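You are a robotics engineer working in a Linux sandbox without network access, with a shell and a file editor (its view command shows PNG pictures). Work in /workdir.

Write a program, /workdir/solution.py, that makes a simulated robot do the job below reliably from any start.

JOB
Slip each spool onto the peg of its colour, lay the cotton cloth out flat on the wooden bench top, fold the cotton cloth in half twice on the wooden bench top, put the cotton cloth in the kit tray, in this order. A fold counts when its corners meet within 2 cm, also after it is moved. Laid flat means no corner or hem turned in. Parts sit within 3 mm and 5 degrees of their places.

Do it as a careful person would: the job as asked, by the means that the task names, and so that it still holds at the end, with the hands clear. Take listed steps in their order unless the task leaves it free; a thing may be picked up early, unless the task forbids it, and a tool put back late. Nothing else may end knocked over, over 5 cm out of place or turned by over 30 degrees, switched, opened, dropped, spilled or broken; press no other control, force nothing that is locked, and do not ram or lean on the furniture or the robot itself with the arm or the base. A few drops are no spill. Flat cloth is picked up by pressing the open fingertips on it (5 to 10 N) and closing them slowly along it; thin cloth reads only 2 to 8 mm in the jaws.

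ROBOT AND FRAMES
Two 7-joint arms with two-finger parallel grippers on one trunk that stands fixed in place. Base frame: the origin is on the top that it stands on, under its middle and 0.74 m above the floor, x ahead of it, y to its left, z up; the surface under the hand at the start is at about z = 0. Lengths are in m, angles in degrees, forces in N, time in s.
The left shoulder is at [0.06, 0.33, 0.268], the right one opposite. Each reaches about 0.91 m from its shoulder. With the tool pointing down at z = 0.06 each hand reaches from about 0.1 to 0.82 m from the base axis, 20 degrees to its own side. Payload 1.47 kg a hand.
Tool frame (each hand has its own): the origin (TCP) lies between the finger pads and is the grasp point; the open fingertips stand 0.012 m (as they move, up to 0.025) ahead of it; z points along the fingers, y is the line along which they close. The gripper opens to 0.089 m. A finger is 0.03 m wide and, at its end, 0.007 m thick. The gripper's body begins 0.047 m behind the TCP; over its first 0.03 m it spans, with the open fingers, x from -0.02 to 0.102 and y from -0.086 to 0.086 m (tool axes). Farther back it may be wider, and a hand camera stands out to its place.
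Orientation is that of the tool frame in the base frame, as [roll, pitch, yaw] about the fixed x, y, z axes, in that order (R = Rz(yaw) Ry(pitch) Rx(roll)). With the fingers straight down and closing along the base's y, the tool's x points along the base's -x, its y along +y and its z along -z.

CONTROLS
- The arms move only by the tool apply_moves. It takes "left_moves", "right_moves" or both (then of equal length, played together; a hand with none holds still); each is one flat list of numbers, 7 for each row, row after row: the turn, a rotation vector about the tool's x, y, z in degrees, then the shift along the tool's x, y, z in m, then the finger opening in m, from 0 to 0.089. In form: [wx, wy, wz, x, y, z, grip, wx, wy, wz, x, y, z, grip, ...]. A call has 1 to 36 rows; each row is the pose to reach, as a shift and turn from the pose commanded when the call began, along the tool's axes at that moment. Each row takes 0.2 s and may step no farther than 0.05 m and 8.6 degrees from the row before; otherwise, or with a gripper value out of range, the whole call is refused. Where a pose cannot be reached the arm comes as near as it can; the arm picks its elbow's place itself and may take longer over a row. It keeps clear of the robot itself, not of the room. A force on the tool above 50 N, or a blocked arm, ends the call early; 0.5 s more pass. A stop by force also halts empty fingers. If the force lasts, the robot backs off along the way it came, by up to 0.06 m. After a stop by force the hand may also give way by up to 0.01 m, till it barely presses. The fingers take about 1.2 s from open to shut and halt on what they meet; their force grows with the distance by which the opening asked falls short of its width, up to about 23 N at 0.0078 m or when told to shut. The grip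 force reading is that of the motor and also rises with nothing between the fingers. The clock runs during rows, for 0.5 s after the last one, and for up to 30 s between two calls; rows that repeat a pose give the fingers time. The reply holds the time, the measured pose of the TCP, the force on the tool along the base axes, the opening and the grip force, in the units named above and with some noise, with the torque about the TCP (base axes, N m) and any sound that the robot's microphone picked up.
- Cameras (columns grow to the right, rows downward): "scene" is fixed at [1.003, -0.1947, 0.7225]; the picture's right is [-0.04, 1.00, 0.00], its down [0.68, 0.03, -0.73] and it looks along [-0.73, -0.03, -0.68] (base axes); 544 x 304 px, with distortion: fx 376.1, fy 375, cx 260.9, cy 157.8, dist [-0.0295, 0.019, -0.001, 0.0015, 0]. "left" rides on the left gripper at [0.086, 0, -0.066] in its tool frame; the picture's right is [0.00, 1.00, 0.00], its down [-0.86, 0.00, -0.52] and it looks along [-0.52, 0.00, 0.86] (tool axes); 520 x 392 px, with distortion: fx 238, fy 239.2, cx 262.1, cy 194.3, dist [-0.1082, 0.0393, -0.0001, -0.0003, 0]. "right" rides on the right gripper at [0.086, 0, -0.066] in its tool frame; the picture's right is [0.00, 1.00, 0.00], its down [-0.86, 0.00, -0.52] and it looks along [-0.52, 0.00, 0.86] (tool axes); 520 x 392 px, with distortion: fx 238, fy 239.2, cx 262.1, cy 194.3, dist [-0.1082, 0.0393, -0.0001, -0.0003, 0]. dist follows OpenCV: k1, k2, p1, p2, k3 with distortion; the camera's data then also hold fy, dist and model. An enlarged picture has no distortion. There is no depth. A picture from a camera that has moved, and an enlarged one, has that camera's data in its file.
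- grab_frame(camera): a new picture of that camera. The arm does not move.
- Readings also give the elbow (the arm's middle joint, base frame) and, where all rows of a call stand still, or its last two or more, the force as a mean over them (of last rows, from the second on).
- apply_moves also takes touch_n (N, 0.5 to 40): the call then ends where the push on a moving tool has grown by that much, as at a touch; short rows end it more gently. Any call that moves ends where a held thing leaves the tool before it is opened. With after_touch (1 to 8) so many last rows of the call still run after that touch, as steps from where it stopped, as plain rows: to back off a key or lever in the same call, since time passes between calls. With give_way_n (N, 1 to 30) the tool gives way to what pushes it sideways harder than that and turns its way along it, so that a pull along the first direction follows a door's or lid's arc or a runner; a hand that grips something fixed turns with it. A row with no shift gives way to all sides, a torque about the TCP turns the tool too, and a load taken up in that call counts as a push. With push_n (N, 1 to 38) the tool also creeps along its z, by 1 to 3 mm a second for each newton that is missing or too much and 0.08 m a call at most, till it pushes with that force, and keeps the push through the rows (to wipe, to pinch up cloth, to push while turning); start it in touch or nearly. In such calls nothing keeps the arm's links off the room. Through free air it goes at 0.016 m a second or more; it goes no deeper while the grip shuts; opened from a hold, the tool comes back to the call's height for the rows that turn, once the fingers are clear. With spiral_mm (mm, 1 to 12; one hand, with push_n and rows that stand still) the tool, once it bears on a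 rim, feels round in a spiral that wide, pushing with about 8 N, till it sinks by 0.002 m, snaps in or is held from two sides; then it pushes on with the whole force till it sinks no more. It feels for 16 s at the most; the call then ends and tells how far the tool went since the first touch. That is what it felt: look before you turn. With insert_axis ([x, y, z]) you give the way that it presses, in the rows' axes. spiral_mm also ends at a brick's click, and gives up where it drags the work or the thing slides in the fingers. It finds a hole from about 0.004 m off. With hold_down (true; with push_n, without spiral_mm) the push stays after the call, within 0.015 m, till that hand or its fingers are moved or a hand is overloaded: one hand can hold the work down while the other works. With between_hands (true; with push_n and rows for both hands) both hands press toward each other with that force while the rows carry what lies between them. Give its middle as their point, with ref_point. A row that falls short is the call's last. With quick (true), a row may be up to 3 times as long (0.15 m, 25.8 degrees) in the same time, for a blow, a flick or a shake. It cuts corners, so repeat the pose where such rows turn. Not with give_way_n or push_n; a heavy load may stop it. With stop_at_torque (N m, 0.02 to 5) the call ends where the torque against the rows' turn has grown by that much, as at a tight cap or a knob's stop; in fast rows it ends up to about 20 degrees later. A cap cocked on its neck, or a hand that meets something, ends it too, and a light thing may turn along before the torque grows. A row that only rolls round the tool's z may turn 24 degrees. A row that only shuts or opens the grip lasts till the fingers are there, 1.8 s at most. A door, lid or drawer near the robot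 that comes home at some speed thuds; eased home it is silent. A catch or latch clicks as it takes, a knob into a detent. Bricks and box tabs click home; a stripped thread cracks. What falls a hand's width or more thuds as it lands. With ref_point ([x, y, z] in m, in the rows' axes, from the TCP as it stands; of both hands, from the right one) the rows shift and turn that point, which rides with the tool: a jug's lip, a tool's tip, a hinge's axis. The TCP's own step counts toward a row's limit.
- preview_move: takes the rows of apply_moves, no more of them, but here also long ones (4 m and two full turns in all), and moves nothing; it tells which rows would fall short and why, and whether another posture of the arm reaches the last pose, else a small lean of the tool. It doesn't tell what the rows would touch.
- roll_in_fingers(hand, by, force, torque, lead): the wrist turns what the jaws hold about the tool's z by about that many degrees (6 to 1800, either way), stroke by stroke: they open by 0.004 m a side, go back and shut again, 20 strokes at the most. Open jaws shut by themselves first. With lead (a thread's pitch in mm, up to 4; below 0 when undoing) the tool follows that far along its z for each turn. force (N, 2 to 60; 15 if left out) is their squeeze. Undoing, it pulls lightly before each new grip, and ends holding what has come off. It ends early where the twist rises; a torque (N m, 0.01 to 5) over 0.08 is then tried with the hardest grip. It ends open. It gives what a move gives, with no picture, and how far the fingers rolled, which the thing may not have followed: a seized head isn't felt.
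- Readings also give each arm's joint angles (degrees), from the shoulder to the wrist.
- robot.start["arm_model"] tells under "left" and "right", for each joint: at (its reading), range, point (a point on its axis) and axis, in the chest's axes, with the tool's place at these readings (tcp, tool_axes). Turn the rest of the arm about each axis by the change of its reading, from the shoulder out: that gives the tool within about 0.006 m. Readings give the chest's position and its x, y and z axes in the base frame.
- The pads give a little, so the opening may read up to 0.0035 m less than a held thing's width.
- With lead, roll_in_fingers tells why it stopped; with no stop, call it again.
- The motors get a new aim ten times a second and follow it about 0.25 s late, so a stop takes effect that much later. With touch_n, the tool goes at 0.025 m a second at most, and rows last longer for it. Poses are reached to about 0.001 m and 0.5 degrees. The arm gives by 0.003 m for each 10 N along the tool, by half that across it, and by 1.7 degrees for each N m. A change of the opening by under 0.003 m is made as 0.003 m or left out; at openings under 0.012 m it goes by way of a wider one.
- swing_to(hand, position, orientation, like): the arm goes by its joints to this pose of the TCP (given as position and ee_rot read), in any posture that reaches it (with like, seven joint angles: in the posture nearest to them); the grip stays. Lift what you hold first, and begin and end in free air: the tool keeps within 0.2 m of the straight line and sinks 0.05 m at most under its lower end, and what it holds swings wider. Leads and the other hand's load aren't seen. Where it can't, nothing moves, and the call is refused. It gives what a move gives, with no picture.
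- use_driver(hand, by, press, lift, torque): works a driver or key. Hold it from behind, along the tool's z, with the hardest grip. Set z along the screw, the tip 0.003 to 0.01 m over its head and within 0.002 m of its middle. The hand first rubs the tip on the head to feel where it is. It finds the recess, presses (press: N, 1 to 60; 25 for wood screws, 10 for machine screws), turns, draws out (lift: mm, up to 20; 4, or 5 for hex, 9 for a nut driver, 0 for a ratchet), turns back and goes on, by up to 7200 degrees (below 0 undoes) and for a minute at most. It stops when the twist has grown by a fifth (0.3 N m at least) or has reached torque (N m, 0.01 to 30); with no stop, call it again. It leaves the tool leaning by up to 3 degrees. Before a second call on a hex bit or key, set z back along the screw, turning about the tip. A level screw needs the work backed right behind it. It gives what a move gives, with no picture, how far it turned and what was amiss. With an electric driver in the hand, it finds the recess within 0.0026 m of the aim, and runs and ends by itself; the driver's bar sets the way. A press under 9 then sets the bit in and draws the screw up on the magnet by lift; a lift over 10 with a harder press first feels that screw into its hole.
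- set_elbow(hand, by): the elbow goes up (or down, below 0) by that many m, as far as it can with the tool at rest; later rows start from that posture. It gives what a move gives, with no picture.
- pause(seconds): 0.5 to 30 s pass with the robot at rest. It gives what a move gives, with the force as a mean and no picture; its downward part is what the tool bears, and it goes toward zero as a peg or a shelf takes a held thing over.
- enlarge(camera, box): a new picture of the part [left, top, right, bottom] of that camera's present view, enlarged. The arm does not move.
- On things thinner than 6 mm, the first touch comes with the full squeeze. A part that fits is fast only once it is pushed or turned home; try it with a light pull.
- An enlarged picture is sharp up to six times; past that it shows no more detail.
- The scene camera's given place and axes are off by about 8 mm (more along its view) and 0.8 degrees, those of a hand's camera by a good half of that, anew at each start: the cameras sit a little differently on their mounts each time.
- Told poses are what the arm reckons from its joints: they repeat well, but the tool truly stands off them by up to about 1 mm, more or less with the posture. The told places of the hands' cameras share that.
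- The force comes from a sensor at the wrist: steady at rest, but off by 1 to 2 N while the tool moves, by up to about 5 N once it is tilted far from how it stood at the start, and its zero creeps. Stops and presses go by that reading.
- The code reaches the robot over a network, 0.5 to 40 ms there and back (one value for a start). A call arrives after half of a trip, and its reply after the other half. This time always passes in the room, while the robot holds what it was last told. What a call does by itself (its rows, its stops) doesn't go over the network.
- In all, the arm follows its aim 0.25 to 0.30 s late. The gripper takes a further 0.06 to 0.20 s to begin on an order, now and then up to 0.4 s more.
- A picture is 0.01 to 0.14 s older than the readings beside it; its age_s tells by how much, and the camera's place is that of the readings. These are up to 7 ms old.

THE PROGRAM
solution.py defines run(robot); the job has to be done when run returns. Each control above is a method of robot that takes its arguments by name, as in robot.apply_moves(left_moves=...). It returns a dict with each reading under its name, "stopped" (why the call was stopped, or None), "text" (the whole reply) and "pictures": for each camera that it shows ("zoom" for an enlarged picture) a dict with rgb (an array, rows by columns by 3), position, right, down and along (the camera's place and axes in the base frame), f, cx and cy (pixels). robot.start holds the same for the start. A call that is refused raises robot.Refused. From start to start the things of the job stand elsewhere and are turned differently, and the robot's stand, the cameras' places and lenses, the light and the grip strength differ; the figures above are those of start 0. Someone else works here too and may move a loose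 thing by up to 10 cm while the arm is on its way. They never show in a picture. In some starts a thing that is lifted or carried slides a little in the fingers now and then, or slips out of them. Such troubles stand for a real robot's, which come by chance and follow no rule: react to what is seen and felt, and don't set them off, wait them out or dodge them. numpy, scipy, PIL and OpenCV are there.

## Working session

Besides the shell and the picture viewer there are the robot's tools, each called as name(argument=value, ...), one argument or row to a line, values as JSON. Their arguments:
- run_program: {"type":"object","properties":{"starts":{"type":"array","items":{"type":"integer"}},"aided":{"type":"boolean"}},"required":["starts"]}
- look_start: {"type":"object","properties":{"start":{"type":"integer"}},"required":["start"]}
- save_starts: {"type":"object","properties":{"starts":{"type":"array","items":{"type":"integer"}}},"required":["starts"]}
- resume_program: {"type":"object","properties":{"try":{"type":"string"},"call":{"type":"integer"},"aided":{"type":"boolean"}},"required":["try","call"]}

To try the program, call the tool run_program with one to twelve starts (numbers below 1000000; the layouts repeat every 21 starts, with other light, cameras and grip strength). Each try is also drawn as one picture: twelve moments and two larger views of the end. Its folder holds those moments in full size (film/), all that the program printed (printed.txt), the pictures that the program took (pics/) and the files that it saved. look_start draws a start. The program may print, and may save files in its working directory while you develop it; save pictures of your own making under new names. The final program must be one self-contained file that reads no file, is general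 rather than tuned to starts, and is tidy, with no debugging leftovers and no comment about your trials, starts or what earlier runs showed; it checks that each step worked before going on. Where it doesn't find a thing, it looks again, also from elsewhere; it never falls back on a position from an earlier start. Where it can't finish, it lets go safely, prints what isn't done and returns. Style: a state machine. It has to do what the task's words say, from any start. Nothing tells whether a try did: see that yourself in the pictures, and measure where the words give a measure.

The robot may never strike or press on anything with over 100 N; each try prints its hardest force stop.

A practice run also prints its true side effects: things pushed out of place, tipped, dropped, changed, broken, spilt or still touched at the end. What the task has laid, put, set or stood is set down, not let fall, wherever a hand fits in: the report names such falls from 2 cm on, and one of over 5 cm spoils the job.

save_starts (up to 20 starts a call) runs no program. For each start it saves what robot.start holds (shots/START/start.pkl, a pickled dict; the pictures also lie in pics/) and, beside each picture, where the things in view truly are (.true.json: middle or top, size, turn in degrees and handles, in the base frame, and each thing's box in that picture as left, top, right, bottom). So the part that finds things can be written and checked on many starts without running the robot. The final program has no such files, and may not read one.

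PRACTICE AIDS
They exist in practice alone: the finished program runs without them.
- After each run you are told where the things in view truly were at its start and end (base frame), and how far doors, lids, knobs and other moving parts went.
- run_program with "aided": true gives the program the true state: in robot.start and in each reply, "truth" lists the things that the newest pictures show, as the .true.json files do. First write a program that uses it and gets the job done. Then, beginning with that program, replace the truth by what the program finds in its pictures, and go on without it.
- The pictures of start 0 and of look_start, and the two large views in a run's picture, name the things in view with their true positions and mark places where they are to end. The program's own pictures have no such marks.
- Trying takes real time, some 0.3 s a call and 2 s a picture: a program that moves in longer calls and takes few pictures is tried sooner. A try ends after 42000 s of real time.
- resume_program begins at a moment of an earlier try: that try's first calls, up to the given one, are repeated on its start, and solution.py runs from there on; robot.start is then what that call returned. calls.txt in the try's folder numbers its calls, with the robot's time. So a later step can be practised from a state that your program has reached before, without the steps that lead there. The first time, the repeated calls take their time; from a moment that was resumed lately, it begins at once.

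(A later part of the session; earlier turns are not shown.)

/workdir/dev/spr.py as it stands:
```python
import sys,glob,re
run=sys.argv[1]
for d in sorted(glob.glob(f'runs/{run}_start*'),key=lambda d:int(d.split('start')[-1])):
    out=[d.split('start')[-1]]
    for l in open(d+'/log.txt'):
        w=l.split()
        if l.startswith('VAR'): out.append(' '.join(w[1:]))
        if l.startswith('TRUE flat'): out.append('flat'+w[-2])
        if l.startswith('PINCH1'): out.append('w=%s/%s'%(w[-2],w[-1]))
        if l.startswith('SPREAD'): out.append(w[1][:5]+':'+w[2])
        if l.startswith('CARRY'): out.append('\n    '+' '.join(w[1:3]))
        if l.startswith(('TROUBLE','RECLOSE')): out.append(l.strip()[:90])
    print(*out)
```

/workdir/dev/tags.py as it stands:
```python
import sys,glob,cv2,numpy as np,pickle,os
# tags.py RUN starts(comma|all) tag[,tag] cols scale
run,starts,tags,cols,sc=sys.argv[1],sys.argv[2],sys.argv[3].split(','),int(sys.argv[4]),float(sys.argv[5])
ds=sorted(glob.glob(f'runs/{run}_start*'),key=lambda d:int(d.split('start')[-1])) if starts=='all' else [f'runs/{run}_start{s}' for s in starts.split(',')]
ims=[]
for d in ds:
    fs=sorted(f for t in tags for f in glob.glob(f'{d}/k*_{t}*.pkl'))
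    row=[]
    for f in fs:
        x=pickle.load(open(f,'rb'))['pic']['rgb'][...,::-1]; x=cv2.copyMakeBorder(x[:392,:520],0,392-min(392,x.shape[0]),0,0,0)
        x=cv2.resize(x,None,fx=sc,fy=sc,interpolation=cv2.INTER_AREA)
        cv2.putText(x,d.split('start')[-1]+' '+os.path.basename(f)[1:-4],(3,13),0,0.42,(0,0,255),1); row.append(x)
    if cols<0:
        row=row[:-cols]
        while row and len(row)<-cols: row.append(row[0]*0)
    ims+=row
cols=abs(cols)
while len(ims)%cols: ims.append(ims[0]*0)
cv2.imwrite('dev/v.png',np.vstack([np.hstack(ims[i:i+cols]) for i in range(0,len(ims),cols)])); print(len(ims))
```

run_program(
  starts=[20,41,62,83,104,125,146,167,188,209,230,251],
  aided=true,
)

```text
start 20: the program ran to its end; ended at 181 s after 67 calls; force stops 0; side effects: kit cloth is still touched; picture: runs/014_start20/film.png
truly, at the start (base frame, m): twine spool middle [0.507, 0.232, 0.027], turned 170.0 degrees; twine spool middle [0.514, 0.332, 0.027], turned 170.0 degrees; twine spool middle [0.38, 0.264, 0.027], turned 170.0 degrees; twine spool middle [0.422, 0.358, 0.027], turned 170.0 degrees; cotton cloth middle [0.284, -0.3, 0.026], its own corners [[0.187, -0.368, 0.001], [0.284, -0.344, 0.02], [0.389, -0.386, 0.002], [0.233, -0.181, 0.001]], 28% lying open; wooden bench top top [0.218, 0.18, 0.0], turned 90.0 degrees; kit tray top [0.458, 0.3, 0.006], turned -10.0 degrees; kit tray middle [0.463, 0.331, 0.025], turned -10.0 degrees
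truly, at the end (base frame, m): twine spool middle [0.507, 0.232, 0.027], turned 170.0 degrees; twine spool middle [0.514, 0.332, 0.027], turned 170.0 degrees; twine spool middle [0.38, 0.264, 0.027], turned 170.0 degrees; twine spool middle [0.422, 0.358, 0.027], turned 170.0 degrees; cotton cloth middle [0.259, -0.12, 0.1], its own corners [[0.257, -0.214, 0.038], [0.271, -0.201, 0.022], [0.263, -0.205, 0.026], [0.265, -0.206, 0.061]], 6% lying open; wooden bench top top [0.218, 0.18, 0.0], turned 90.0 degrees; kit tray top [0.458, 0.3, 0.006], turned -10.0 degrees

start 41: the program ran to its end; ended at 176 s after 67 calls; force stops 0; side effects: kit cloth is still touched; picture: runs/014_start41/film.png
truly, at the start (base frame, m): twine spool middle [0.507, 0.232, 0.027], turned 170.0 degrees; twine spool middle [0.514, 0.332, 0.027], turned 170.0 degrees; twine spool middle [0.38, 0.264, 0.027], turned 170.0 degrees; twine spool middle [0.422, 0.358, 0.027], turned 170.0 degrees; cotton cloth middle [0.284, -0.3, 0.026], its own corners [[0.187, -0.368, 0.001], [0.284, -0.344, 0.02], [0.389, -0.386, 0.002], [0.233, -0.181, 0.001]], 28% lying open; wooden bench top top [0.218, 0.18, 0.0], turned 90.0 degrees; kit tray top [0.458, 0.3, 0.006], turned -10.0 degrees; kit tray middle [0.463, 0.331, 0.025], turned -10.0 degrees
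truly, at the end (base frame, m): twine spool middle [0.507, 0.232, 0.027], turned 170.0 degrees; twine spool middle [0.514, 0.332, 0.027], turned 170.0 degrees; twine spool middle [0.38, 0.264, 0.027], turned 170.0 degrees; twine spool middle [0.422, 0.358, 0.027], turned 170.0 degrees; cotton cloth middle [0.25, -0.093, 0.123], its own corners [[0.236, -0.134, 0.079], [0.241, -0.057, 0.057], [0.277, -0.201, 0.015], [0.269, -0.187, 0.102]], 8% lying open; wooden bench top top [0.218, 0.18, 0.0], turned 90.0 degrees; kit tray top [0.458, 0.3, 0.006], turned -10.0 degrees

start 62: the program ran to its end; ended at 92 s after 30 calls; force stops 0; side effects: none; picture: runs/014_start62/film.png
truly, at the start (base frame, m): twine spool middle [0.507, 0.232, 0.027], turned 170.0 degrees; twine spool middle [0.514, 0.332, 0.027], turned 170.0 degrees; twine spool middle [0.38, 0.264, 0.027], turned 170.0 degrees; twine spool middle [0.422, 0.358, 0.027], turned 170.0 degrees; cotton cloth middle [0.284, -0.3, 0.026], its own corners [[0.187, -0.368, 0.001], [0.284, -0.344, 0.02], [0.389, -0.386, 0.002], [0.233, -0.181, 0.001]], 28% lying open; wooden bench top top [0.218, 0.18, 0.0], turned 90.0 degrees; kit tray top [0.458, 0.3, 0.006], turned -10.0 degrees; kit tray middle [0.463, 0.331, 0.025], turned -10.0 degrees
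truly, at the end (base frame, m): twine spool middle [0.507, 0.232, 0.027], turned 170.0 degrees; twine spool middle [0.514, 0.332, 0.027], turned 170.0 degrees; twine spool middle [0.38, 0.264, 0.027], turned 170.0 degrees; twine spool middle [0.422, 0.358, 0.027], turned 170.0 degrees; cotton cloth middle [0.395, -0.086, 0.002], its own corners [[0.579, -0.099, 0.001], [0.255, -0.175, 0.001], [0.236, -0.204, 0.001], [0.58, -0.135, 0.001]], 51% lying open; wooden bench top top [0.218, 0.18, 0.0], turned 90.0 degrees; kit tray top [0.458, 0.3, 0.006], turned -10.0 degrees; kit tray middle [0.463, 0.331, 0.025], turned -10.0 degrees

start 83: the program ran to its end; ended at 94 s after 30 calls; force stops 0; side effects: none; picture: runs/014_start83/film.png
truly, at the start (base frame, m): twine spool middle [0.507, 0.232, 0.027], turned 170.0 degrees; twine spool middle [0.514, 0.332, 0.027], turned 170.0 degrees; twine spool middle [0.38, 0.264, 0.027], turned 170.0 degrees; twine spool middle [0.422, 0.358, 0.027], turned 170.0 degrees; cotton cloth middle [0.284, -0.3, 0.026], its own corners [[0.187, -0.368, 0.001], [0.284, -0.344, 0.02], [0.389, -0.386, 0.002], [0.233, -0.181, 0.001]], 28% lying open; wooden bench top top [0.218, 0.18, 0.0], turned 90.0 degrees; kit tray top [0.458, 0.3, 0.006], turned -10.0 degrees; kit tray middle [0.463, 0.331, 0.025], turned -10.0 degrees
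truly, at the end (base frame, m): twine spool middle [0.507, 0.232, 0.027], turned 170.0 degrees; twine spool middle [0.514, 0.332, 0.027], turned 170.0 degrees; twine spool middle [0.38, 0.264, 0.027], turned 170.0 degrees; twine spool middle [0.422, 0.358, 0.027], turned 170.0 degrees; cotton cloth middle [0.395, -0.081, 0.002], its own corners [[0.582, -0.096, 0.001], [0.256, -0.165, 0.001], [0.24, -0.199, 0.001], [0.581, -0.133, 0.001]], 51% lying open; wooden bench top top [0.218, 0.18, 0.0], turned 90.0 degrees; kit tray top [0.458, 0.3, 0.006], turned -10.0 degrees; kit tray middle [0.463, 0.331, 0.025], turned -10.0 degrees

start 104: the program ran to its end; ended at 224 s after 87 calls; force stops 0; side effects: none; picture: runs/014_start104/film.png
truly, at the start (base frame, m): twine spool middle [0.507, 0.232, 0.027], turned 170.0 degrees; twine spool middle [0.514, 0.332, 0.027], turned 170.0 degrees; twine spool middle [0.38, 0.264, 0.027], turned 170.0 degrees; twine spool middle [0.422, 0.358, 0.027], turned 170.0 degrees; cotton cloth middle [0.284, -0.3, 0.026], its own corners [[0.187, -0.368, 0.001], [0.284, -0.344, 0.02], [0.389, -0.386, 0.002], [0.233, -0.181, 0.001]], 28% lying open; wooden bench top top [0.218, 0.18, 0.0], turned 90.0 degrees; kit tray top [0.458, 0.3, 0.006], turned -10.0 degrees; kit tray middle [0.463, 0.331, 0.025], turned -10.0 degrees
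truly, at the end (base frame, m): twine spool middle [0.507, 0.232, 0.027], turned 170.0 degrees; twine spool middle [0.514, 0.332, 0.027], turned 170.0 degrees; twine spool middle [0.38, 0.264, 0.027], turned 170.0 degrees; twine spool middle [0.422, 0.358, 0.027], turned 170.0 degrees; cotton cloth middle [0.402, -0.059, 0.013], its own corners [[0.317, -0.179, 0.001], [0.343, -0.167, 0.008], [0.338, -0.187, 0.001], [0.48, 0.055, 0.001]], 23% lying open; wooden bench top top [0.218, 0.18, 0.0], turned 90.0 degrees; kit tray top [0.458, 0.3, 0.006], turned -10.0 degrees; kit tray middle [0.463, 0.331, 0.025], turned -10.0 degrees

start 125: the program ran to its end; ended at 100 s after 30 calls; force stops 0; side effects: none; picture: runs/014_start125/film.png
truly, at the start (base frame, m): twine spool middle [0.507, 0.232, 0.027], turned 170.0 degrees; twine spool middle [0.514, 0.332, 0.027], turned 170.0 degrees; twine spool middle [0.38, 0.264, 0.027], turned 170.0 degrees; twine spool middle [0.422, 0.358, 0.027], turned 170.0 degrees; cotton cloth middle [0.284, -0.3, 0.026], its own corners [[0.187, -0.368, 0.001], [0.284, -0.344, 0.02], [0.389, -0.386, 0.002], [0.233, -0.181, 0.001]], 28% lying open; wooden bench top top [0.218, 0.18, 0.0], turned 90.0 degrees; kit tray top [0.458, 0.3, 0.006], turned -10.0 degrees; kit tray middle [0.463, 0.331, 0.025], turned -10.0 degrees
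truly, at the end (base frame, m): twine spool middle [0.507, 0.232, 0.027], turned 170.0 degrees; twine spool middle [0.514, 0.332, 0.027], turned 170.0 degrees; twine spool middle [0.38, 0.264, 0.027], turned 170.0 degrees; twine spool middle [0.422, 0.358, 0.027], turned 170.0 degrees; cotton cloth middle [0.395, -0.076, 0.003], its own corners [[0.572, -0.098, 0.001], [0.237, -0.173, 0.001], [0.242, -0.197, 0.001], [0.584, -0.129, 0.001]], 50% lying open; wooden bench top top [0.218, 0.18, 0.0], turned 90.0 degrees; kit tray top [0.458, 0.3, 0.006], turned -10.0 degrees; kit tray middle [0.463, 0.331, 0.025], turned -10.0 degrees

start 146: the program ran to its end; ended at 97 s after 30 calls; force stops 0; side effects: none; picture: runs/014_start146/film.png
truly, at the start (base frame, m): twine spool middle [0.507, 0.232, 0.027], turned 170.0 degrees; twine spool middle [0.514, 0.332, 0.027], turned 170.0 degrees; twine spool middle [0.38, 0.264, 0.027], turned 170.0 degrees; twine spool middle [0.422, 0.358, 0.027], turned 170.0 degrees; cotton cloth middle [0.284, -0.3, 0.026], its own corners [[0.187, -0.368, 0.001], [0.284, -0.344, 0.02], [0.389, -0.386, 0.002], [0.233, -0.181, 0.001]], 28% lying open; wooden bench top top [0.218, 0.18, 0.0], turned 90.0 degrees; kit tray top [0.458, 0.3, 0.006], turned -10.0 degrees; kit tray middle [0.463, 0.331, 0.025], turned -10.0 degrees
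truly, at the end (base frame, m): twine spool middle [0.507, 0.232, 0.027], turned 170.0 degrees; twine spool middle [0.514, 0.332, 0.027], turned 170.0 degrees; twine spool middle [0.38, 0.264, 0.027], turned 170.0 degrees; twine spool middle [0.422, 0.358, 0.027], turned 170.0 degrees; cotton cloth middle [0.395, -0.079, 0.003], its own corners [[0.574, -0.062, 0.001], [0.256, -0.137, 0.001], [0.233, -0.174, 0.001], [0.579, -0.097, 0.001]], 46% lying open; wooden bench top top [0.218, 0.18, 0.0], turned 90.0 degrees; kit tray top [0.458, 0.3, 0.006], turned -10.0 degrees; kit tray middle [0.463, 0.331, 0.025], turned -10.0 degrees

start 167: the program ran to its end; ended at 162 s after 61 calls; force stops 0; side effects: none; picture: runs/014_start167/film.png
truly, at the start (base frame, m): twine spool middle [0.507, 0.232, 0.027], turned 170.0 degrees; twine spool middle [0.514, 0.332, 0.027], turned 170.0 degrees; twine spool middle [0.38, 0.264, 0.027], turned 170.0 degrees; twine spool middle [0.422, 0.358, 0.027], turned 170.0 degrees; cotton cloth middle [0.284, -0.3, 0.026], its own corners [[0.187, -0.368, 0.001], [0.284, -0.344, 0.02], [0.389, -0.386, 0.002], [0.233, -0.181, 0.001]], 28% lying open; wooden bench top top [0.218, 0.18, 0.0], turned 90.0 degrees; kit tray top [0.458, 0.3, 0.006], turned -10.0 degrees; kit tray middle [0.463, 0.331, 0.025], turned -10.0 degrees
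truly, at the end (base frame, m): twine spool middle [0.507, 0.232, 0.027], turned 170.0 degrees; twine spool middle [0.514, 0.332, 0.027], turned 170.0 degrees; twine spool middle [0.38, 0.264, 0.027], turned 170.0 degrees; twine spool middle [0.422, 0.358, 0.027], turned 170.0 degrees; cotton cloth middle [0.413, -0.071, 0.015], its own corners [[0.36, -0.191, 0.019], [0.361, -0.167, 0.002], [0.344, -0.191, 0.021], [0.411, -0.036, 0.003]], 24% lying open; wooden bench top top [0.218, 0.18, 0.0], turned 90.0 degrees; kit tray top [0.458, 0.3, 0.006], turned -10.0 degrees; kit tray middle [0.463, 0.331, 0.025], turned -10.0 degrees

start 188: the program ran to its end; ended at 164 s after 60 calls; force stops 0; side effects: none; picture: runs/014_start188/film.png
truly, at the start (base frame, m): twine spool middle [0.507, 0.232, 0.027], turned 170.0 degrees; twine spool middle [0.514, 0.332, 0.027], turned 170.0 degrees; twine spool middle [0.38, 0.264, 0.027], turned 170.0 degrees; twine spool middle [0.422, 0.358, 0.027], turned 170.0 degrees; cotton cloth middle [0.284, -0.3, 0.026], its own corners [[0.187, -0.368, 0.001], [0.284, -0.344, 0.02], [0.389, -0.386, 0.002], [0.233, -0.181, 0.001]], 28% lying open; wooden bench top top [0.218, 0.18, 0.0], turned 90.0 degrees; kit tray top [0.458, 0.3, 0.006], turned -10.0 degrees; kit tray middle [0.463, 0.331, 0.025], turned -10.0 degrees
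truly, at the end (base frame, m): twine spool middle [0.507, 0.232, 0.027], turned 170.0 degrees; twine spool middle [0.514, 0.332, 0.027], turned 170.0 degrees; twine spool middle [0.38, 0.264, 0.027], turned 170.0 degrees; twine spool middle [0.422, 0.358, 0.027], turned 170.0 degrees; cotton cloth middle [0.391, -0.021, 0.018], its own corners [[0.367, 0.004, 0.001], [0.309, -0.073, 0.001], [0.297, -0.126, 0.003], [0.493, 0.128, 0.02]], 21% lying open; wooden bench top top [0.218, 0.18, 0.0], turned 90.0 degrees; kit tray top [0.458, 0.3, 0.006], turned -10.0 degrees; kit tray middle [0.463, 0.331, 0.025], turned -10.0 degrees

start 209: the program ran to its end; ended at 143 s after 53 calls; force stops 0; side effects: kit cloth is still touched; picture: runs/014_start209/film.png
truly, at the start (base frame, m): twine spool middle [0.507, 0.232, 0.027], turned 170.0 degrees; twine spool middle [0.514, 0.332, 0.027], turned 170.0 degrees; twine spool middle [0.38, 0.264, 0.027], turned 170.0 degrees; twine spool middle [0.422, 0.358, 0.027], turned 170.0 degrees; cotton cloth middle [0.284, -0.3, 0.026], its own corners [[0.187, -0.368, 0.001], [0.284, -0.344, 0.02], [0.389, -0.386, 0.002], [0.233, -0.181, 0.001]], 28% lying open; wooden bench top top [0.218, 0.18, 0.0], turned 90.0 degrees; kit tray top [0.458, 0.3, 0.006], turned -10.0 degrees; kit tray middle [0.463, 0.331, 0.025], turned -10.0 degrees
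truly, at the end (base frame, m): twine spool middle [0.507, 0.232, 0.027], turned 170.0 degrees; twine spool middle [0.514, 0.332, 0.027], turned 170.0 degrees; twine spool middle [0.38, 0.264, 0.027], turned 170.0 degrees; twine spool middle [0.422, 0.358, 0.027], turned 170.0 degrees; cotton cloth middle [0.398, -0.121, 0.021], its own corners [[0.441, -0.055, 0.001], [0.298, -0.087, 0.039], [0.419, -0.238, 0.035], [0.389, -0.217, 0.002]], 22% lying open; wooden bench top top [0.218, 0.18, 0.0], turned 90.0 degrees; kit tray top [0.458, 0.3, 0.006], turned -10.0 degrees

start 230: the program ran to its end; ended at 207 s after 82 calls; force stops 1, the hardest at 50 N; side effects: kit cloth is still touched; picture: runs/014_start230/film.png
truly, at the start (base frame, m): twine spool middle [0.507, 0.232, 0.027], turned 170.0 degrees; twine spool middle [0.514, 0.332, 0.027], turned 170.0 degrees; twine spool middle [0.38, 0.264, 0.027], turned 170.0 degrees; twine spool middle [0.422, 0.358, 0.027], turned 170.0 degrees; cotton cloth middle [0.284, -0.3, 0.026], its own corners [[0.187, -0.368, 0.001], [0.284, -0.344, 0.02], [0.389, -0.386, 0.002], [0.233, -0.181, 0.001]], 28% lying open; wooden bench top top [0.218, 0.18, 0.0], turned 90.0 degrees; kit tray top [0.458, 0.3, 0.006], turned -10.0 degrees; kit tray middle [0.463, 0.331, 0.025], turned -10.0 degrees
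truly, at the end (base frame, m): twine spool middle [0.507, 0.232, 0.027], turned 170.0 degrees; twine spool middle [0.514, 0.332, 0.027], turned 170.0 degrees; twine spool middle [0.38, 0.264, 0.027], turned 170.0 degrees; twine spool middle [0.422, 0.358, 0.027], turned 170.0 degrees; cotton cloth middle [0.273, -0.095, 0.075], its own corners [[0.232, -0.04, 0.008], [0.283, -0.086, 0.009], [0.287, -0.204, 0.001], [0.274, -0.179, 0.052]], 13% lying open; wooden bench top top [0.218, 0.18, 0.0], turned 90.0 degrees; kit tray top [0.458, 0.3, 0.006], turned -10.0 degrees

start 251: the program ran to its end; ended at 213 s after 86 calls; force stops 0; side effects: kit cloth is still touched; picture: runs/014_start251/film.png
truly, at the start (base frame, m): twine spool middle [0.507, 0.232, 0.027], turned 170.0 degrees; twine spool middle [0.514, 0.332, 0.027], turned 170.0 degrees; twine spool middle [0.38, 0.264, 0.027], turned 170.0 degrees; twine spool middle [0.422, 0.358, 0.027], turned 170.0 degrees; cotton cloth middle [0.284, -0.3, 0.026], its own corners [[0.187, -0.368, 0.001], [0.284, -0.344, 0.02], [0.389, -0.386, 0.002], [0.233, -0.181, 0.001]], 28% lying open; kit tray top [0.458, 0.3, 0.006], turned -10.0 degrees; kit tray middle [0.463, 0.331, 0.025], turned -10.0 degrees
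truly, at the end (base frame, m): twine spool middle [0.507, 0.232, 0.027], turned 170.0 degrees; twine spool middle [0.514, 0.332, 0.027], turned 170.0 degrees; twine spool middle [0.38, 0.264, 0.027], turned 170.0 degrees; twine spool middle [0.422, 0.358, 0.027], turned 170.0 degrees; cotton cloth middle [0.262, -0.118, 0.095], its own corners [[0.322, -0.222, 0.087], [0.246, -0.078, 0.001], [0.27, -0.226, 0.014], [0.268, -0.11, 0.048]], 13% lying open; wooden bench top top [0.218, 0.18, 0.0], turned 90.0 degrees; kit tray top [0.458, 0.3, 0.006], turned -10.0 degrees
```

```bash
cd /workdir; python3 dev/spr.py 014 | cut -c1-200; for s in 20 41 62 104 167 188 209 230 251; do echo $s $(grep -hE "TRUE (fold1|fold2)" runs/014_start$s/log.txt | cut -d' ' -f2,5-9); grep -h WHY runs/014_start$s/log.txt | cut -c1-200;  grep -h STOP runs/014_start$s/log.txt | grep -v touch_n| cut -c1-220; done
```

```text
20 0.05 0.013 flat0.98 w=0.0027/7.5 w=0.0048/7.5 down:82 fold2:83 
    E 0.05 w=0.0133/25.3 w=0.0041/27.6 down:66 carri:92 
    F 0.062 w=0.0121/27.2 w=0.0041/5.1 TROUBLE no safe path   File "solution.py", line 556, in run
41 0.05 0.013 flat0.98 w=0.0019/28.1 w=0.0119/26.6 down:131 fold2:130 
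    E 0.062 w=0.0092/21.3 w=0.0024/12.4 down:160 carri:164 
    F 0.075 w=0.0084/16.9 w=0.0041/5.7 TROUBLE no safe path   File "solution.py", line 556, in run
62 0.062 0.013 flat1.0 TROUBLE stopped in row 4 (right hand): the arm was blocked (upper arm on something outside
83 0.062 0.013 flat0.96 TROUBLE stopped in row 4 (right hand): the arm was blocked (upper arm on something outside
104 0.075 0.013 flat0.97 w=0.0021/27.8 w=0.0032/7.8 down:72 fold2:73 
    F 0.062 w=0.0024/28.3 w=0.0077/24.9 down:82 carri:82 
    E 0.075 w=0.0032/27.7 w=0.0028/27.9 down:98 carri:111 
    D 0.05 w=0.0035/5.2 down:281 carri:285
125 0.075 0.013 flat0.96 TROUBLE stopped in row 4 (right hand): the arm was blocked (upper arm on something outside
146 0.05 0.02 flat0.99 TROUBLE stopped in row 4 (right hand): the arm was blocked (upper arm on something outside
167 0.05 0.02 flat0.96 w=0.0029/22.3 w=0.0041/22.1 down:33 fold2:32 
    D 0.062 w=0.0043/13.8 down:161 carri:170 
    E 0.075 TROUBLE no safe path   File "solution.py", line 553, in run
188 0.062 0.02 flat0.99 w=0.0019/2.2 w=0.0136/20.9 down:213 fold2:213 
    D 0.075 w=0.0065/9.3 down:323 carri:321 
    E 0.05 TROUBLE no safe path   File "solution.py", line 553, in run
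209 0.062 0.02 flat0.99 w=0.0/22.8 w=0.0133/26.5 down:190 fold2:189 
    E 0.05 w=0.0032/5.0 w=0.0023/3.6 TROUBLE no safe path   File "solution.py", line 556, in run
230 0.075 0.02 flat1.0 w=0.0029/6.6 w=0.0125/28.3 down:151 fold2:160 
    E 0.062 w=0.0032/28.1 w=0.0026/8.9 down:143 carri:160 
    E 0.075 RECLOSE w=0.0038/27.7 w=0.0019/27.8 down:147 carri:144 
    F 0.05 w=0.0016/2.8 w=0.0019/7.7 TROUBLE no safe path   File "solution.py", line 556, in run
251 0.075 0.02 flat0.99 w=0.0017/26.7 w=0.0129/25.4 down:249 fold2:251 
    E 0.075 w=0.0033/27.1 w=0.0023/3.8 down:209 carri:211 
    E 0.05 w=0.002/26.5 w=0.0023/3.4 down:161 carri:166 
    F 0.062 w=0.002/4.8 w=0.0026/11.0 TROUBLE no safe path   File "solution.py", line 556, in run
20 fold1 585,-97,1 246,-169,1 239,-200,5 582,-133,1 0.51 fold2 354,-172,4 348,-197,1 346,-200,1 423,-169,1 0.26 fold2 354,-172,4 348,-197,1 346,-200,1 423,-169,1 0.26
WHY ('IK', 'left', [0.416, -0.006, 0.054], [0.27, -0.01, -0.96], [35.0, 13.0, 11.0, 134.0, -24.0, 26.0, 169.0])
41 fold1 582,-97,1 254,-152,1 240,-187,1 579,-132,3 0.5 fold2 312,-81,20 300,-88,1 352,-202,2 400,-171,1 0.31 fold2 312,-81,20 300,-88,1 352,-202,2 400,-171,1 0.31
WHY ('IK', 'left', [0.41, -0.007, 0.054], [0.27, -0.01, -0.96], [32.0, 13.0, 14.0, 134.0, -26.0, 26.0, 170.0])
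62 fold1 579,-99,1 255,-175,1 236,-204,1 580,-135,1 0.51
  [30] t=91.6 r p=[0.4035, -0.1478, 0.3128] o=[-180, 9, 0] F=[0.2, 0.1, -0.9] w=0.0604 gf=0.1 j=[-68, 55, 128, 124, -49, 92, 70]  STOP row 4 (right hand): the arm was blocked (upper arm on something outside); the c
104 fold1 576,-95,1 238,-181,1 235,-199,1 576,-132,1 0.5 fold2 333,-183,1 366,-183,1 361,-190,2 406,-191,1 0.27 fold2 333,-183,1 366,-183,1 361,-190,2 406,-191,1 0.27
167 fold1 575,-98,1 251,-150,1 239,-187,1 570,-133,1 0.5 fold2 357,-198,1 363,-167,2 359,-199,1 379,-194,1 0.26 fold2 357,-198,1 363,-167,2 359,-199,1 379,-194,1 0.26
WHY ('gap', np.float64(-0.041), 'arms', np.float64(-0.041), [19, 19], 'wall', [np.float64(0.165), np.float64(0.131)], [[0.3, -0.09, 0.1], [0.4, -0.13, 0.09]])
188 fold1 583,-95,1 255,-131,1 236,-198,1 580,-131,2 0.5 fold2 312,-9,8 287,-63,1 346,-219,1 383,-193,1 0.34 fold2 312,-9,8 287,-63,1 346,-219,1 383,-193,1 0.34
WHY ('IK', 'left', [0.294, -0.056, 0.1], [0.04, -0.06, -1.0], [114.0, -16.0, -54.0, 141.0, -18.0, 45.0, -163.0])
209 fold1 575,-64,1 255,-135,1 231,-175,1 575,-99,1 0.46 fold2 428,-57,1 271,-106,1 401,-243,1 380,-210,11 0.26 fold2 428,-57,1 271,-106,1 401,-243,1 380,-210,11 0.26
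WHY ('IK', 'left', [0.33, -0.109, 0.145], [0.06, -0.04, -1.0], [57.0, 16.0, 3.0, 120.0, -6.0, 40.0, -172.0])
  [35] t=108.5 l p=[0.3769, 0.028, 0.0257] o=[-78, 1, -4] F=[-0.1, 0.2, 0.1] w=0.0 gf=6.9 j=[36, 15, 7, 139, 1, 24, 144] push_n=10 STOP row 7 (left hand): the held thing left the tool; the commanded pose is now the 
  [35] t=108.5 r p=[0.4082, -0.0969, 0.0278] o=[103, -1, 4] F=[-0.1, 0.1, 1.1] w=0.0148 gf=5.8 j=[25, 12, 7, 141, 5, 26, 106] push_n=10 STOP row 7 (left hand): the held thing left the tool; the commanded pose is now the 
230 fold1 585,-98,1 257,-145,1 238,-186,1 587,-132,1 0.49 fold2 307,-65,15 299,-111,1 346,-205,1 416,-181,1 0.32 fold2 307,-65,15 299,-111,1 346,-205,1 416,-181,1 0.32
WHY ('IK', 'left', [0.424, -0.012, 0.054], [0.27, -0.01, -0.96], [30.0, 14.0, 16.0, 131.0, -27.0, 27.0, 170.0])
  [63] t=168.3 l p=[0.3402, -0.0281, 0.027] o=[-78, 4, -3] F=[-0.1, 0.8, 1.7] w=0.0294 gf=0.9 j=[25, 18, 26, 136, -20, 25, 170] push_n=10 STOP row 11 (right hand): the force on the tool passed its limit at 50 N (the read
  [63] t=168.3 r p=[0.3702, -0.1528, 0.0264] o=[102, 1, 3] F=[0.0, -0.1, -0.1] w=0.0378 gf=0.0 j=[19, 3, 10, 155, 5, 19, 102] push_n=10 STOP row 11 (right hand): the force on the tool passed its limit at 50 N (the readin
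251 fold1 582,-96,1 247,-164,1 237,-196,1 581,-133,1 0.5 fold2 256,18,1 282,-32,1 344,-183,1 393,-192,1 0.35 fold2 256,18,1 282,-32,1 344,-183,1 393,-192,1 0.35
WHY ('IK', 'left', [0.417, -0.01, 0.054], [0.27, -0.01, -0.96], [21.0, 14.0, 26.0, 132.0, -31.0, 28.0, 174.0])
```

```bash
cd /workdir; python3 dev/tags.py 014 20,41,104,167,188,230,251 fold1,pinch2,fold2,pinch3,fold3,pinch4,fold4 -8 0.46
```

```text
56
```

View /workdir/dev/v.png

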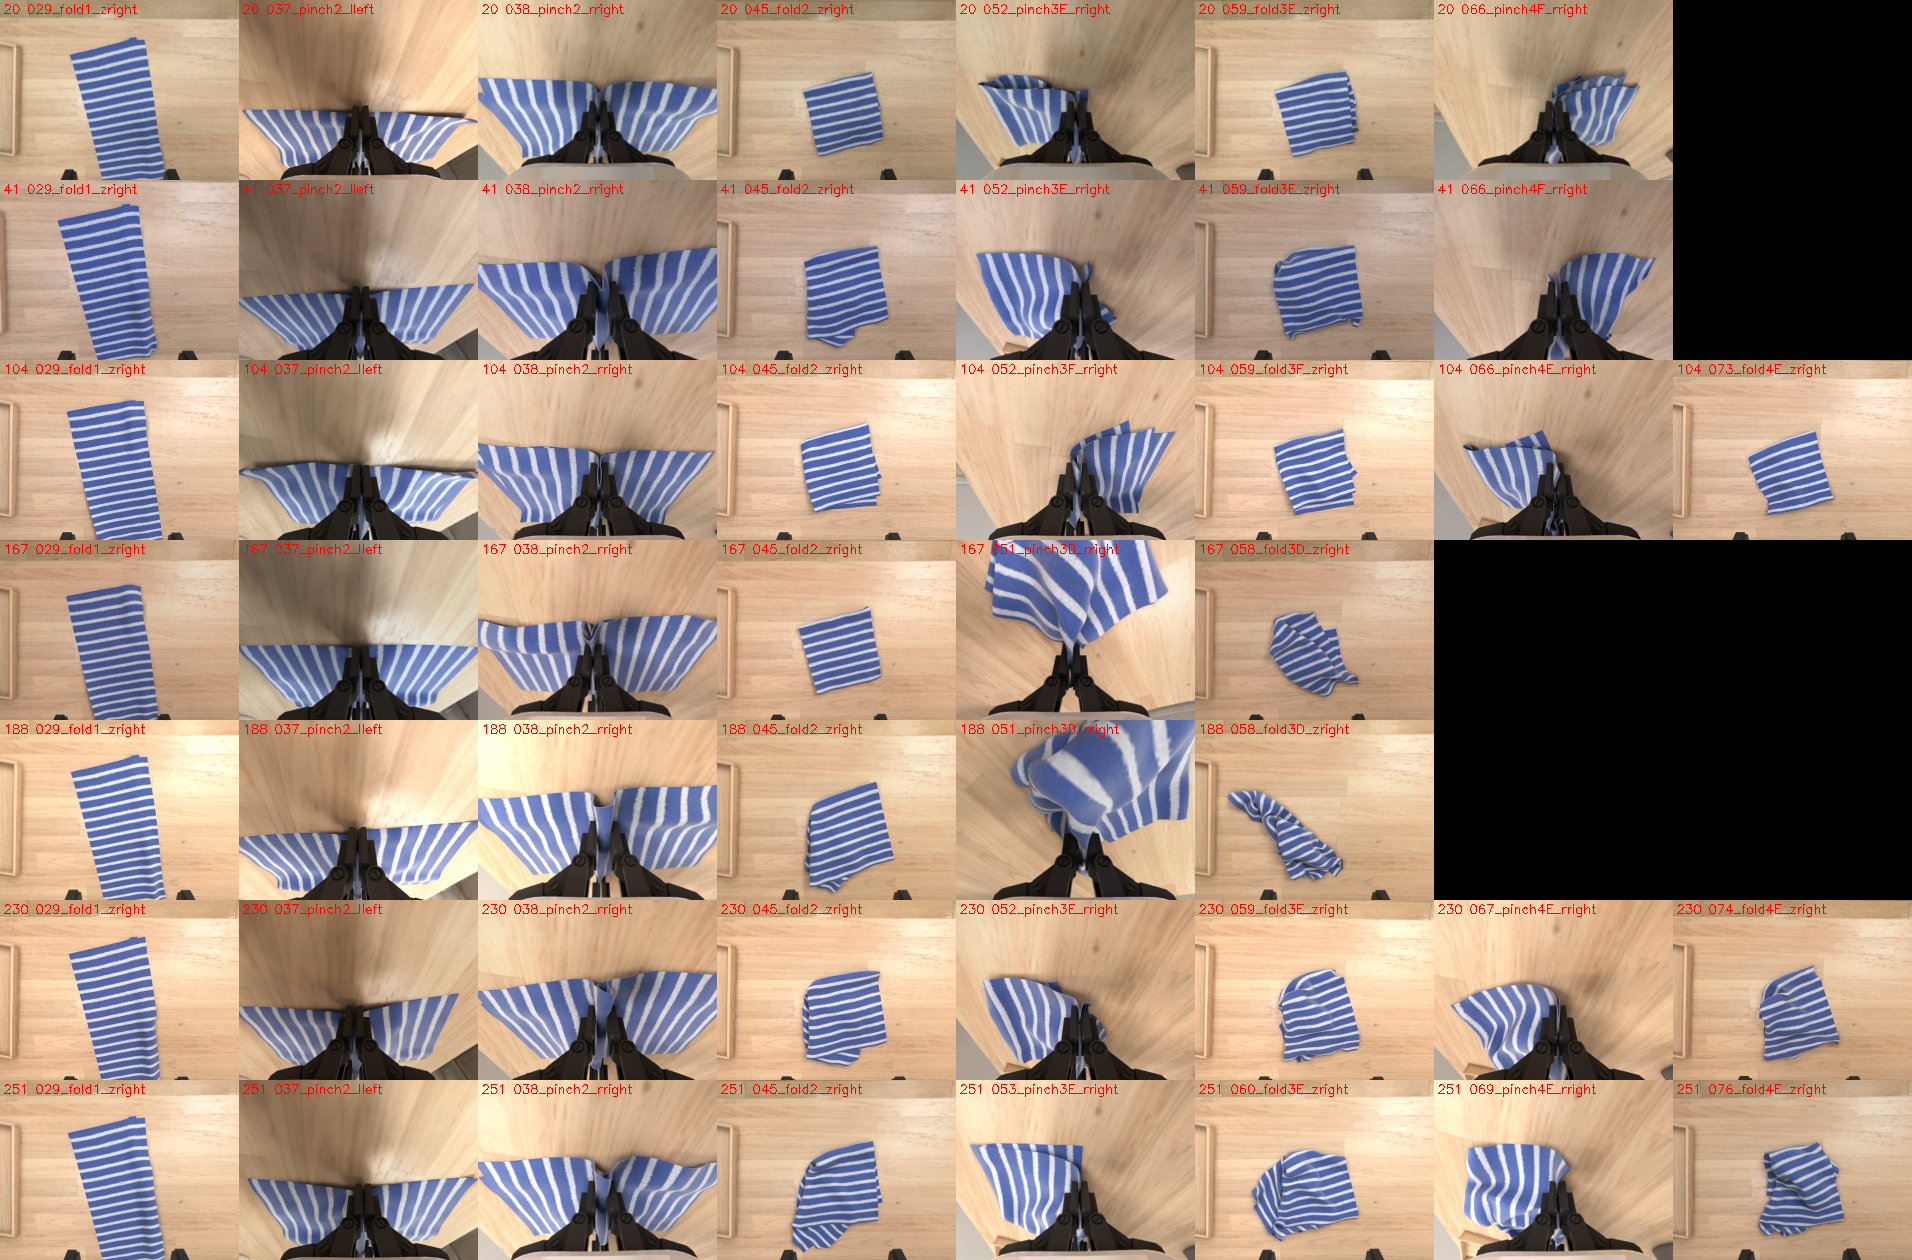

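```bash
cd /workdir; for r in 013_start20 014_start20 014_start146 014_start188; do echo == $r; awk '/TRUE (flat|laid1s)/{f=1} f{print} /TRUE fold1/{exit}' runs/$r/log.txt | grep -vE "o=\[-?180|touch_n" | cut -c1-135 | tail -16; done
```

```text
== 013_start20
TRUE flat call 21 269,108,1 286,-238,10 637,-237,1 623,119,1 0.98 0.01
  [23] t=72.7 l p=[0.4444, 0.1001, 0.0312] o=[93, 0, 0] F=[0.4, 0.5, -0.3] w=0.0449 gf=0.1 j=[39, 16, -8, 134, 4, 30, -59]  
  [23] t=72.7 r p=[0.4606, -0.2152, 0.0308] o=[93, 0, 0] F=[0.0, -0.2, 0.0] w=0.044 gf=0.1 j=[7, 12, 9, 140, -4, 28, 106]  
  [24] t=79.2 l p=[0.4466, 0.0989, 0.0257] o=[93, 0, 0] F=[0.2, 0.8, 6.6] w=0.0036 gf=2.7 j=[38, 17, -7, 133, 4, 29, -60] push_n=7 
  [24] t=79.2 r p=[0.4615, -0.2152, 0.0258] o=[93, 0, 0] F=[-0.7, 0.4, 7.3] w=0.0024 gf=3.7 j=[7, 13, 8, 140, -5, 27, 106] push_n=7 
  [25] t=80.7 l p=[0.4452, 0.1, 0.0354] o=[93, 0, 0] F=[0.3, 0.1, -0.2] w=0.002 gf=28.1 j=[38, 16, -7, 134, 4, 31, -59]  
  [25] t=80.7 r p=[0.4603, -0.2151, 0.0361] o=[93, 0, 0] F=[0.1, 0.0, -0.6] w=0.0024 gf=2.9 j=[7, 11, 9, 140, -4, 29, 106]  
PINCH lr 0.045 7 w0 [0.0036, 0.0024] [2.7, 3.7] w [0.002, 0.0024] [28.1, 2.9]
  [26] t=85.3 l p=[0.2701, 0.0864, 0.2144] o=[90, 0, 0] F=[0.3, 0.1, -0.4] w=0.002 gf=28.2 j=[46, -28, 3, 146, 1, 63, -42]  
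  [26] t=85.3 r p=[0.2706, -0.227, 0.2157] o=[90, -18, -9] F=[0.1, 0.4, -0.5] w=0.0024 gf=2.7 j=[10, -30, 14, 144, 5, 85, 110]  
TRUE hanging call 26 238,95,33 243,-247,38 252,-261,36 260,94,29 0.09 0.212
  [27] t=89.1 l p=[0.5306, 0.0856, 0.0289] o=[90, -40, 0] F=[0.6, 0.7, 0.5] w=0.002 gf=28.2 j=[23, 60, -4, 61, 17, 98, -74]  
  [27] t=89.1 r p=[0.5297, -0.2267, 0.0274] o=[90, -40, 0] F=[-0.4, 0.1, -0.2] w=0.0024 gf=3.1 j=[5, 51, 7, 77, 2, 92, 100]  
  [28] t=92.6 l p=[0.5549, 0.0849, 0.1207] o=[90, 0, 0] F=[0.6, 0.3, -0.5] w=0.0201 gf=0.1 j=[38, 23, -13, 106, 6, 52, -68]  
  [28] t=92.6 r p=[0.5553, -0.226, 0.1203] o=[90, 0, 0] F=[0.1, 0.2, -0.1] w=0.0204 gf=0.0 j=[6, 14, 6, 118, -2, 48, 103]  
TRUE fold1 call 30 355,104,1 358,-246,12 354,-257,4 354,99,1 0.52 0.012
== 014_start20
  [20] t=68.8 r p=[0.4779, -0.1985, 0.0305] o=[-85, 0, 0] F=[0.1, 0.0, -0.2] w=0.0444 gf=0.2 j=[18, 15, 0, 135, -1, 30, -77]  
  [21] t=75.4 l p=[0.4478, 0.1159, 0.0256] o=[-84, 0, 0] F=[0.6, 0.6, 7.2] w=0.0024 gf=4.6 j=[33, 16, -4, 135, 2, 29, 123] push_n=7 
  [21] t=75.4 r p=[0.479, -0.1976, 0.0258] o=[-84, 0, 0] F=[-0.9, 0.7, 6.8] w=0.0024 gf=7.2 j=[17, 16, 0, 136, -1, 28, -77] push_n=7 
  [22] t=76.4 l p=[0.4455, 0.1172, 0.0357] o=[-84, 0, 0] F=[0.5, 0.4, 0.0] w=0.0024 gf=4.9 j=[33, 15, -4, 135, 1, 31, 124]  
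  [22] t=76.4 r p=[0.4778, -0.1988, 0.0359] o=[-84, 0, 0] F=[0.3, 0.2, 0.2] w=0.0024 gf=7.1 j=[17, 14, 0, 136, -1, 30, -77]  
PINCH lr 0.045 7 w0 [0.0024, 0.0024] [4.6, 7.2] w [0.0024, 0.0024] [4.9, 7.1]
  [23] t=83.0 l p=[0.5884, -0.1924, 0.2192] o=[-168, 11, -11] F=[-0.9, -0.1, -0.5] w=0.0024 gf=5.3 j=[40, 48, 9, 54, -7, 63, 60]  
  [23] t=83.0 r p=[0.2837, -0.2562, 0.218] o=[-168, -19, -6] F=[1.1, 0.2, -0.2] w=0.0024 gf=7.6 j=[4, -29, 13, 144, 5, 85, 0]  
TRUE hanging call 23 595,-172,39 261,-250,45 242,-264,46 590,-204,37 0.1 0.218
  [24] t=86.7 l p=[0.5401, 0.0381, 0.0278] o=[-168, 8, -39] F=[0.2, -0.3, -0.6] w=0.0024 gf=4.6 j=[-21, 42, 50, 124, 41, 8, -13]  
  [24] t=86.7 r p=[0.235, -0.0273, 0.0274] o=[-168, 8, -39] F=[-0.3, -0.2, -0.2] w=0.0024 gf=7.3 j=[25, 38, 50, 120, -42, 83, 91]  
  [25] t=89.5 l p=[0.5353, 0.0627, 0.1199] o=[-168, 0, 0] F=[0.6, 0.2, -0.8] w=0.0204 gf=0.0 j=[16, 22, 14, 108, -7, 51, 46]  
  [25] t=89.5 r p=[0.2291, -0.0027, 0.1204] o=[-168, 0, 0] F=[0.1, 0.1, 0.2] w=0.0204 gf=0.1 j=[4, -18, 59, 146, 22, 46, 34]  
  [26] t=90.7 l p=[0.6128, 0.0795, 0.1796] o=[-168, 0, 0] F=[0.6, 0.6, -0.4] w=0.0204 gf=0.1 j=[14, 30, 13, 86, -7, 66, 40]  
  [27] t=91.9 r p=[0.1519, -0.0205, 0.1804] o=[-168, -1, -5] F=[-0.1, 0.1, 0.3] w=0.0204 gf=0.1 j=[17, -35, 52, 144, 27, 68, 38]  
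TRUE fold1 call 29 585,-97,1 246,-169,1 239,-200,5 582,-133,1 0.51 0.018
== 014_start146
  [20] t=68.5 r p=[0.463, -0.2168, 0.0317] o=[-86, 0, 0] F=[0.3, 0.4, -0.2] w=0.0452 gf=0.0 j=[16, 12, 0, 140, 0, 28, -78]  
  [21] t=75.1 l p=[0.4438, 0.0982, 0.026] o=[-86, 0, 0] F=[-0.3, 0.3, 7.3] w=0.0025 gf=8.9 j=[34, 17, -3, 134, 1, 29, 124] push_n=7 
  [21] t=75.1 r p=[0.4652, -0.2167, 0.0258] o=[-86, 1, 0] F=[-0.7, 0.7, 7.1] w=0.0025 gf=6.4 j=[16, 13, 0, 140, 0, 27, -78] push_n=7 
  [22] t=76.1 l p=[0.4419, 0.1, 0.0353] o=[-86, 0, 0] F=[0.1, -0.1, 0.2] w=0.0025 gf=9.0 j=[34, 15, -3, 134, 1, 31, 124]  
  [22] t=76.1 r p=[0.4639, -0.217, 0.0361] o=[-86, 0, 0] F=[0.1, 0.0, -0.1] w=0.0025 gf=5.4 j=[16, 11, 0, 140, 0, 29, -78]  
PINCH lr 0.045 7 w0 [0.0025, 0.0025] [8.9, 6.4] w [0.0025, 0.0025] [9.0, 5.4]
  [23] t=82.6 l p=[0.5888, -0.1918, 0.2195] o=[-168, 11, -11] F=[-2.1, -0.7, -0.3] w=0.0025 gf=9.3 j=[40, 48, 9, 54, -7, 63, 60]  
  [23] t=82.6 r p=[0.2832, -0.2576, 0.2186] o=[-168, -21, -7] F=[2.5, 0.8, -0.4] w=0.0025 gf=6.0 j=[3, -28, 13, 142, 5, 87, 0]  
TRUE hanging call 23 594,-174,40 258,-250,47 245,-265,47 594,-197,37 0.1 0.22
  [24] t=86.4 l p=[0.5417, 0.0388, 0.0282] o=[-168, 9, -39] F=[0.1, 0.6, -0.9] w=0.0025 gf=8.7 j=[-21, 42, 50, 124, 40, 7, -13]  
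  [24] t=86.4 r p=[0.2315, -0.0271, 0.0278] o=[-168, 8, -39] F=[-0.2, 0.3, -0.2] w=0.0025 gf=5.8 j=[25, 38, 51, 120, -42, 83, 91]  
  [25] t=89.2 l p=[0.5369, 0.0637, 0.1193] o=[-168, 0, 0] F=[-0.6, 0.4, -0.1] w=0.0205 gf=0.1 j=[16, 22, 14, 108, -7, 51, 46]  
  [25] t=89.2 r p=[0.2262, -0.0033, 0.1201] o=[-167, 0, 0] F=[0.4, 0.0, -0.2] w=0.0205 gf=0.1 j=[-49, 26, 112, 146, -32, 49, 75]  
  [26] t=90.4 l p=[0.6154, 0.0806, 0.1792] o=[-168, 0, 0] F=[0.2, 0.2, 0.5] w=0.0205 gf=0.1 j=[14, 30, 13, 85, -7, 66, 40]  
  [27] t=91.6 r p=[0.1487, -0.0193, 0.1801] o=[-167, 0, 0] F=[-0.1, -0.3, 0.1] w=0.0205 gf=0.2 j=[-55, 38, 133, 148, -31, 63, 88]  
TRUE fold1 call 29 574,-62,1 256,-137,1 233,-174,1 579,-97,1 0.46 0.026
== 014_start188
  [20] t=68.3 r p=[0.4585, -0.2076, 0.0314] o=[-88, 0, 0] F=[0.0, -0.2, 0.5] w=0.0443 gf=0.1 j=[18, 12, -1, 140, 0, 28, -75]  
  [21] t=74.8 l p=[0.4436, 0.1072, 0.026] o=[-87, 0, 0] F=[-0.5, 0.5, 7.5] w=0.0025 gf=3.0 j=[39, 17, -8, 134, 4, 29, 120] push_n=7 
  [21] t=74.8 r p=[0.4598, -0.207, 0.0263] o=[-88, 0, 0] F=[-1.8, -1.0, 9.0] w=0.0025 gf=8.1 j=[18, 13, -1, 140, 0, 27, -76] push_n=7 
  [22] t=75.8 l p=[0.4417, 0.1078, 0.0359] o=[-87, 0, 1] F=[0.0, 0.0, -0.1] w=0.0025 gf=2.7 j=[39, 15, -9, 135, 4, 31, 121]  
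  [22] t=75.8 r p=[0.4584, -0.2081, 0.0366] o=[-88, 0, 0] F=[-0.2, -0.1, 0.0] w=0.0025 gf=7.3 j=[18, 11, -1, 140, 0, 29, -76]  
PINCH lr 0.045 7 w0 [0.0025, 0.0025] [3.0, 8.1] w [0.0025, 0.0025] [2.7, 7.3]
  [23] t=82.2 l p=[0.5884, -0.1908, 0.2194] o=[-168, 11, -12] F=[-2.2, -0.1, 0.2] w=0.0025 gf=2.5 j=[42, 46, 4, 56, -3, 62, 58]  
  [23] t=82.2 r p=[0.2843, -0.2561, 0.2188] o=[-168, -19, -6] F=[1.6, 0.2, -0.2] w=0.0025 gf=7.8 j=[4, -29, 12, 143, 4, 85, 1]  
TRUE hanging call 23 595,-173,40 260,-249,46 242,-262,46 589,-198,36 0.1 0.219
  [24] t=85.9 l p=[0.5396, 0.0395, 0.0293] o=[-168, 8, -39] F=[-1.2, 0.0, 0.6] w=0.0025 gf=2.9 j=[-13, 37, 42, 122, 56, 12, -23]  
  [24] t=85.9 r p=[0.2329, -0.0269, 0.0279] o=[-168, 8, -39] F=[0.2, 0.3, 0.4] w=0.0025 gf=7.4 j=[27, 37, 49, 120, -42, 82, 91]  
  [25] t=88.8 l p=[0.5347, 0.0635, 0.1197] o=[-168, 0, 0] F=[-0.1, 0.2, -0.1] w=0.0205 gf=0.0 j=[22, 21, 8, 108, -4, 51, 44]  
  [25] t=88.8 r p=[0.2281, -0.0029, 0.12] o=[-168, 0, 0] F=[0.5, 0.1, 0.5] w=0.0205 gf=0.1 j=[4, -18, 59, 146, 22, 46, 34]  
  [26] t=89.9 l p=[0.6127, 0.0811, 0.179] o=[-168, 0, 0] F=[0.1, 0.1, -0.1] w=0.0205 gf=0.0 j=[19, 29, 7, 86, -4, 65, 38]  
  [27] t=91.1 r p=[0.1505, -0.02, 0.1794] o=[-168, -2, -5] F=[-0.2, -0.1, 0.0] w=0.0205 gf=0.1 j=[17, -35, 52, 144, 28, 68, 38]  
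TRUE fold1 call 29 583,-95,1 255,-131,1 236,-198,1 580,-131,2 0.5 0.019
```

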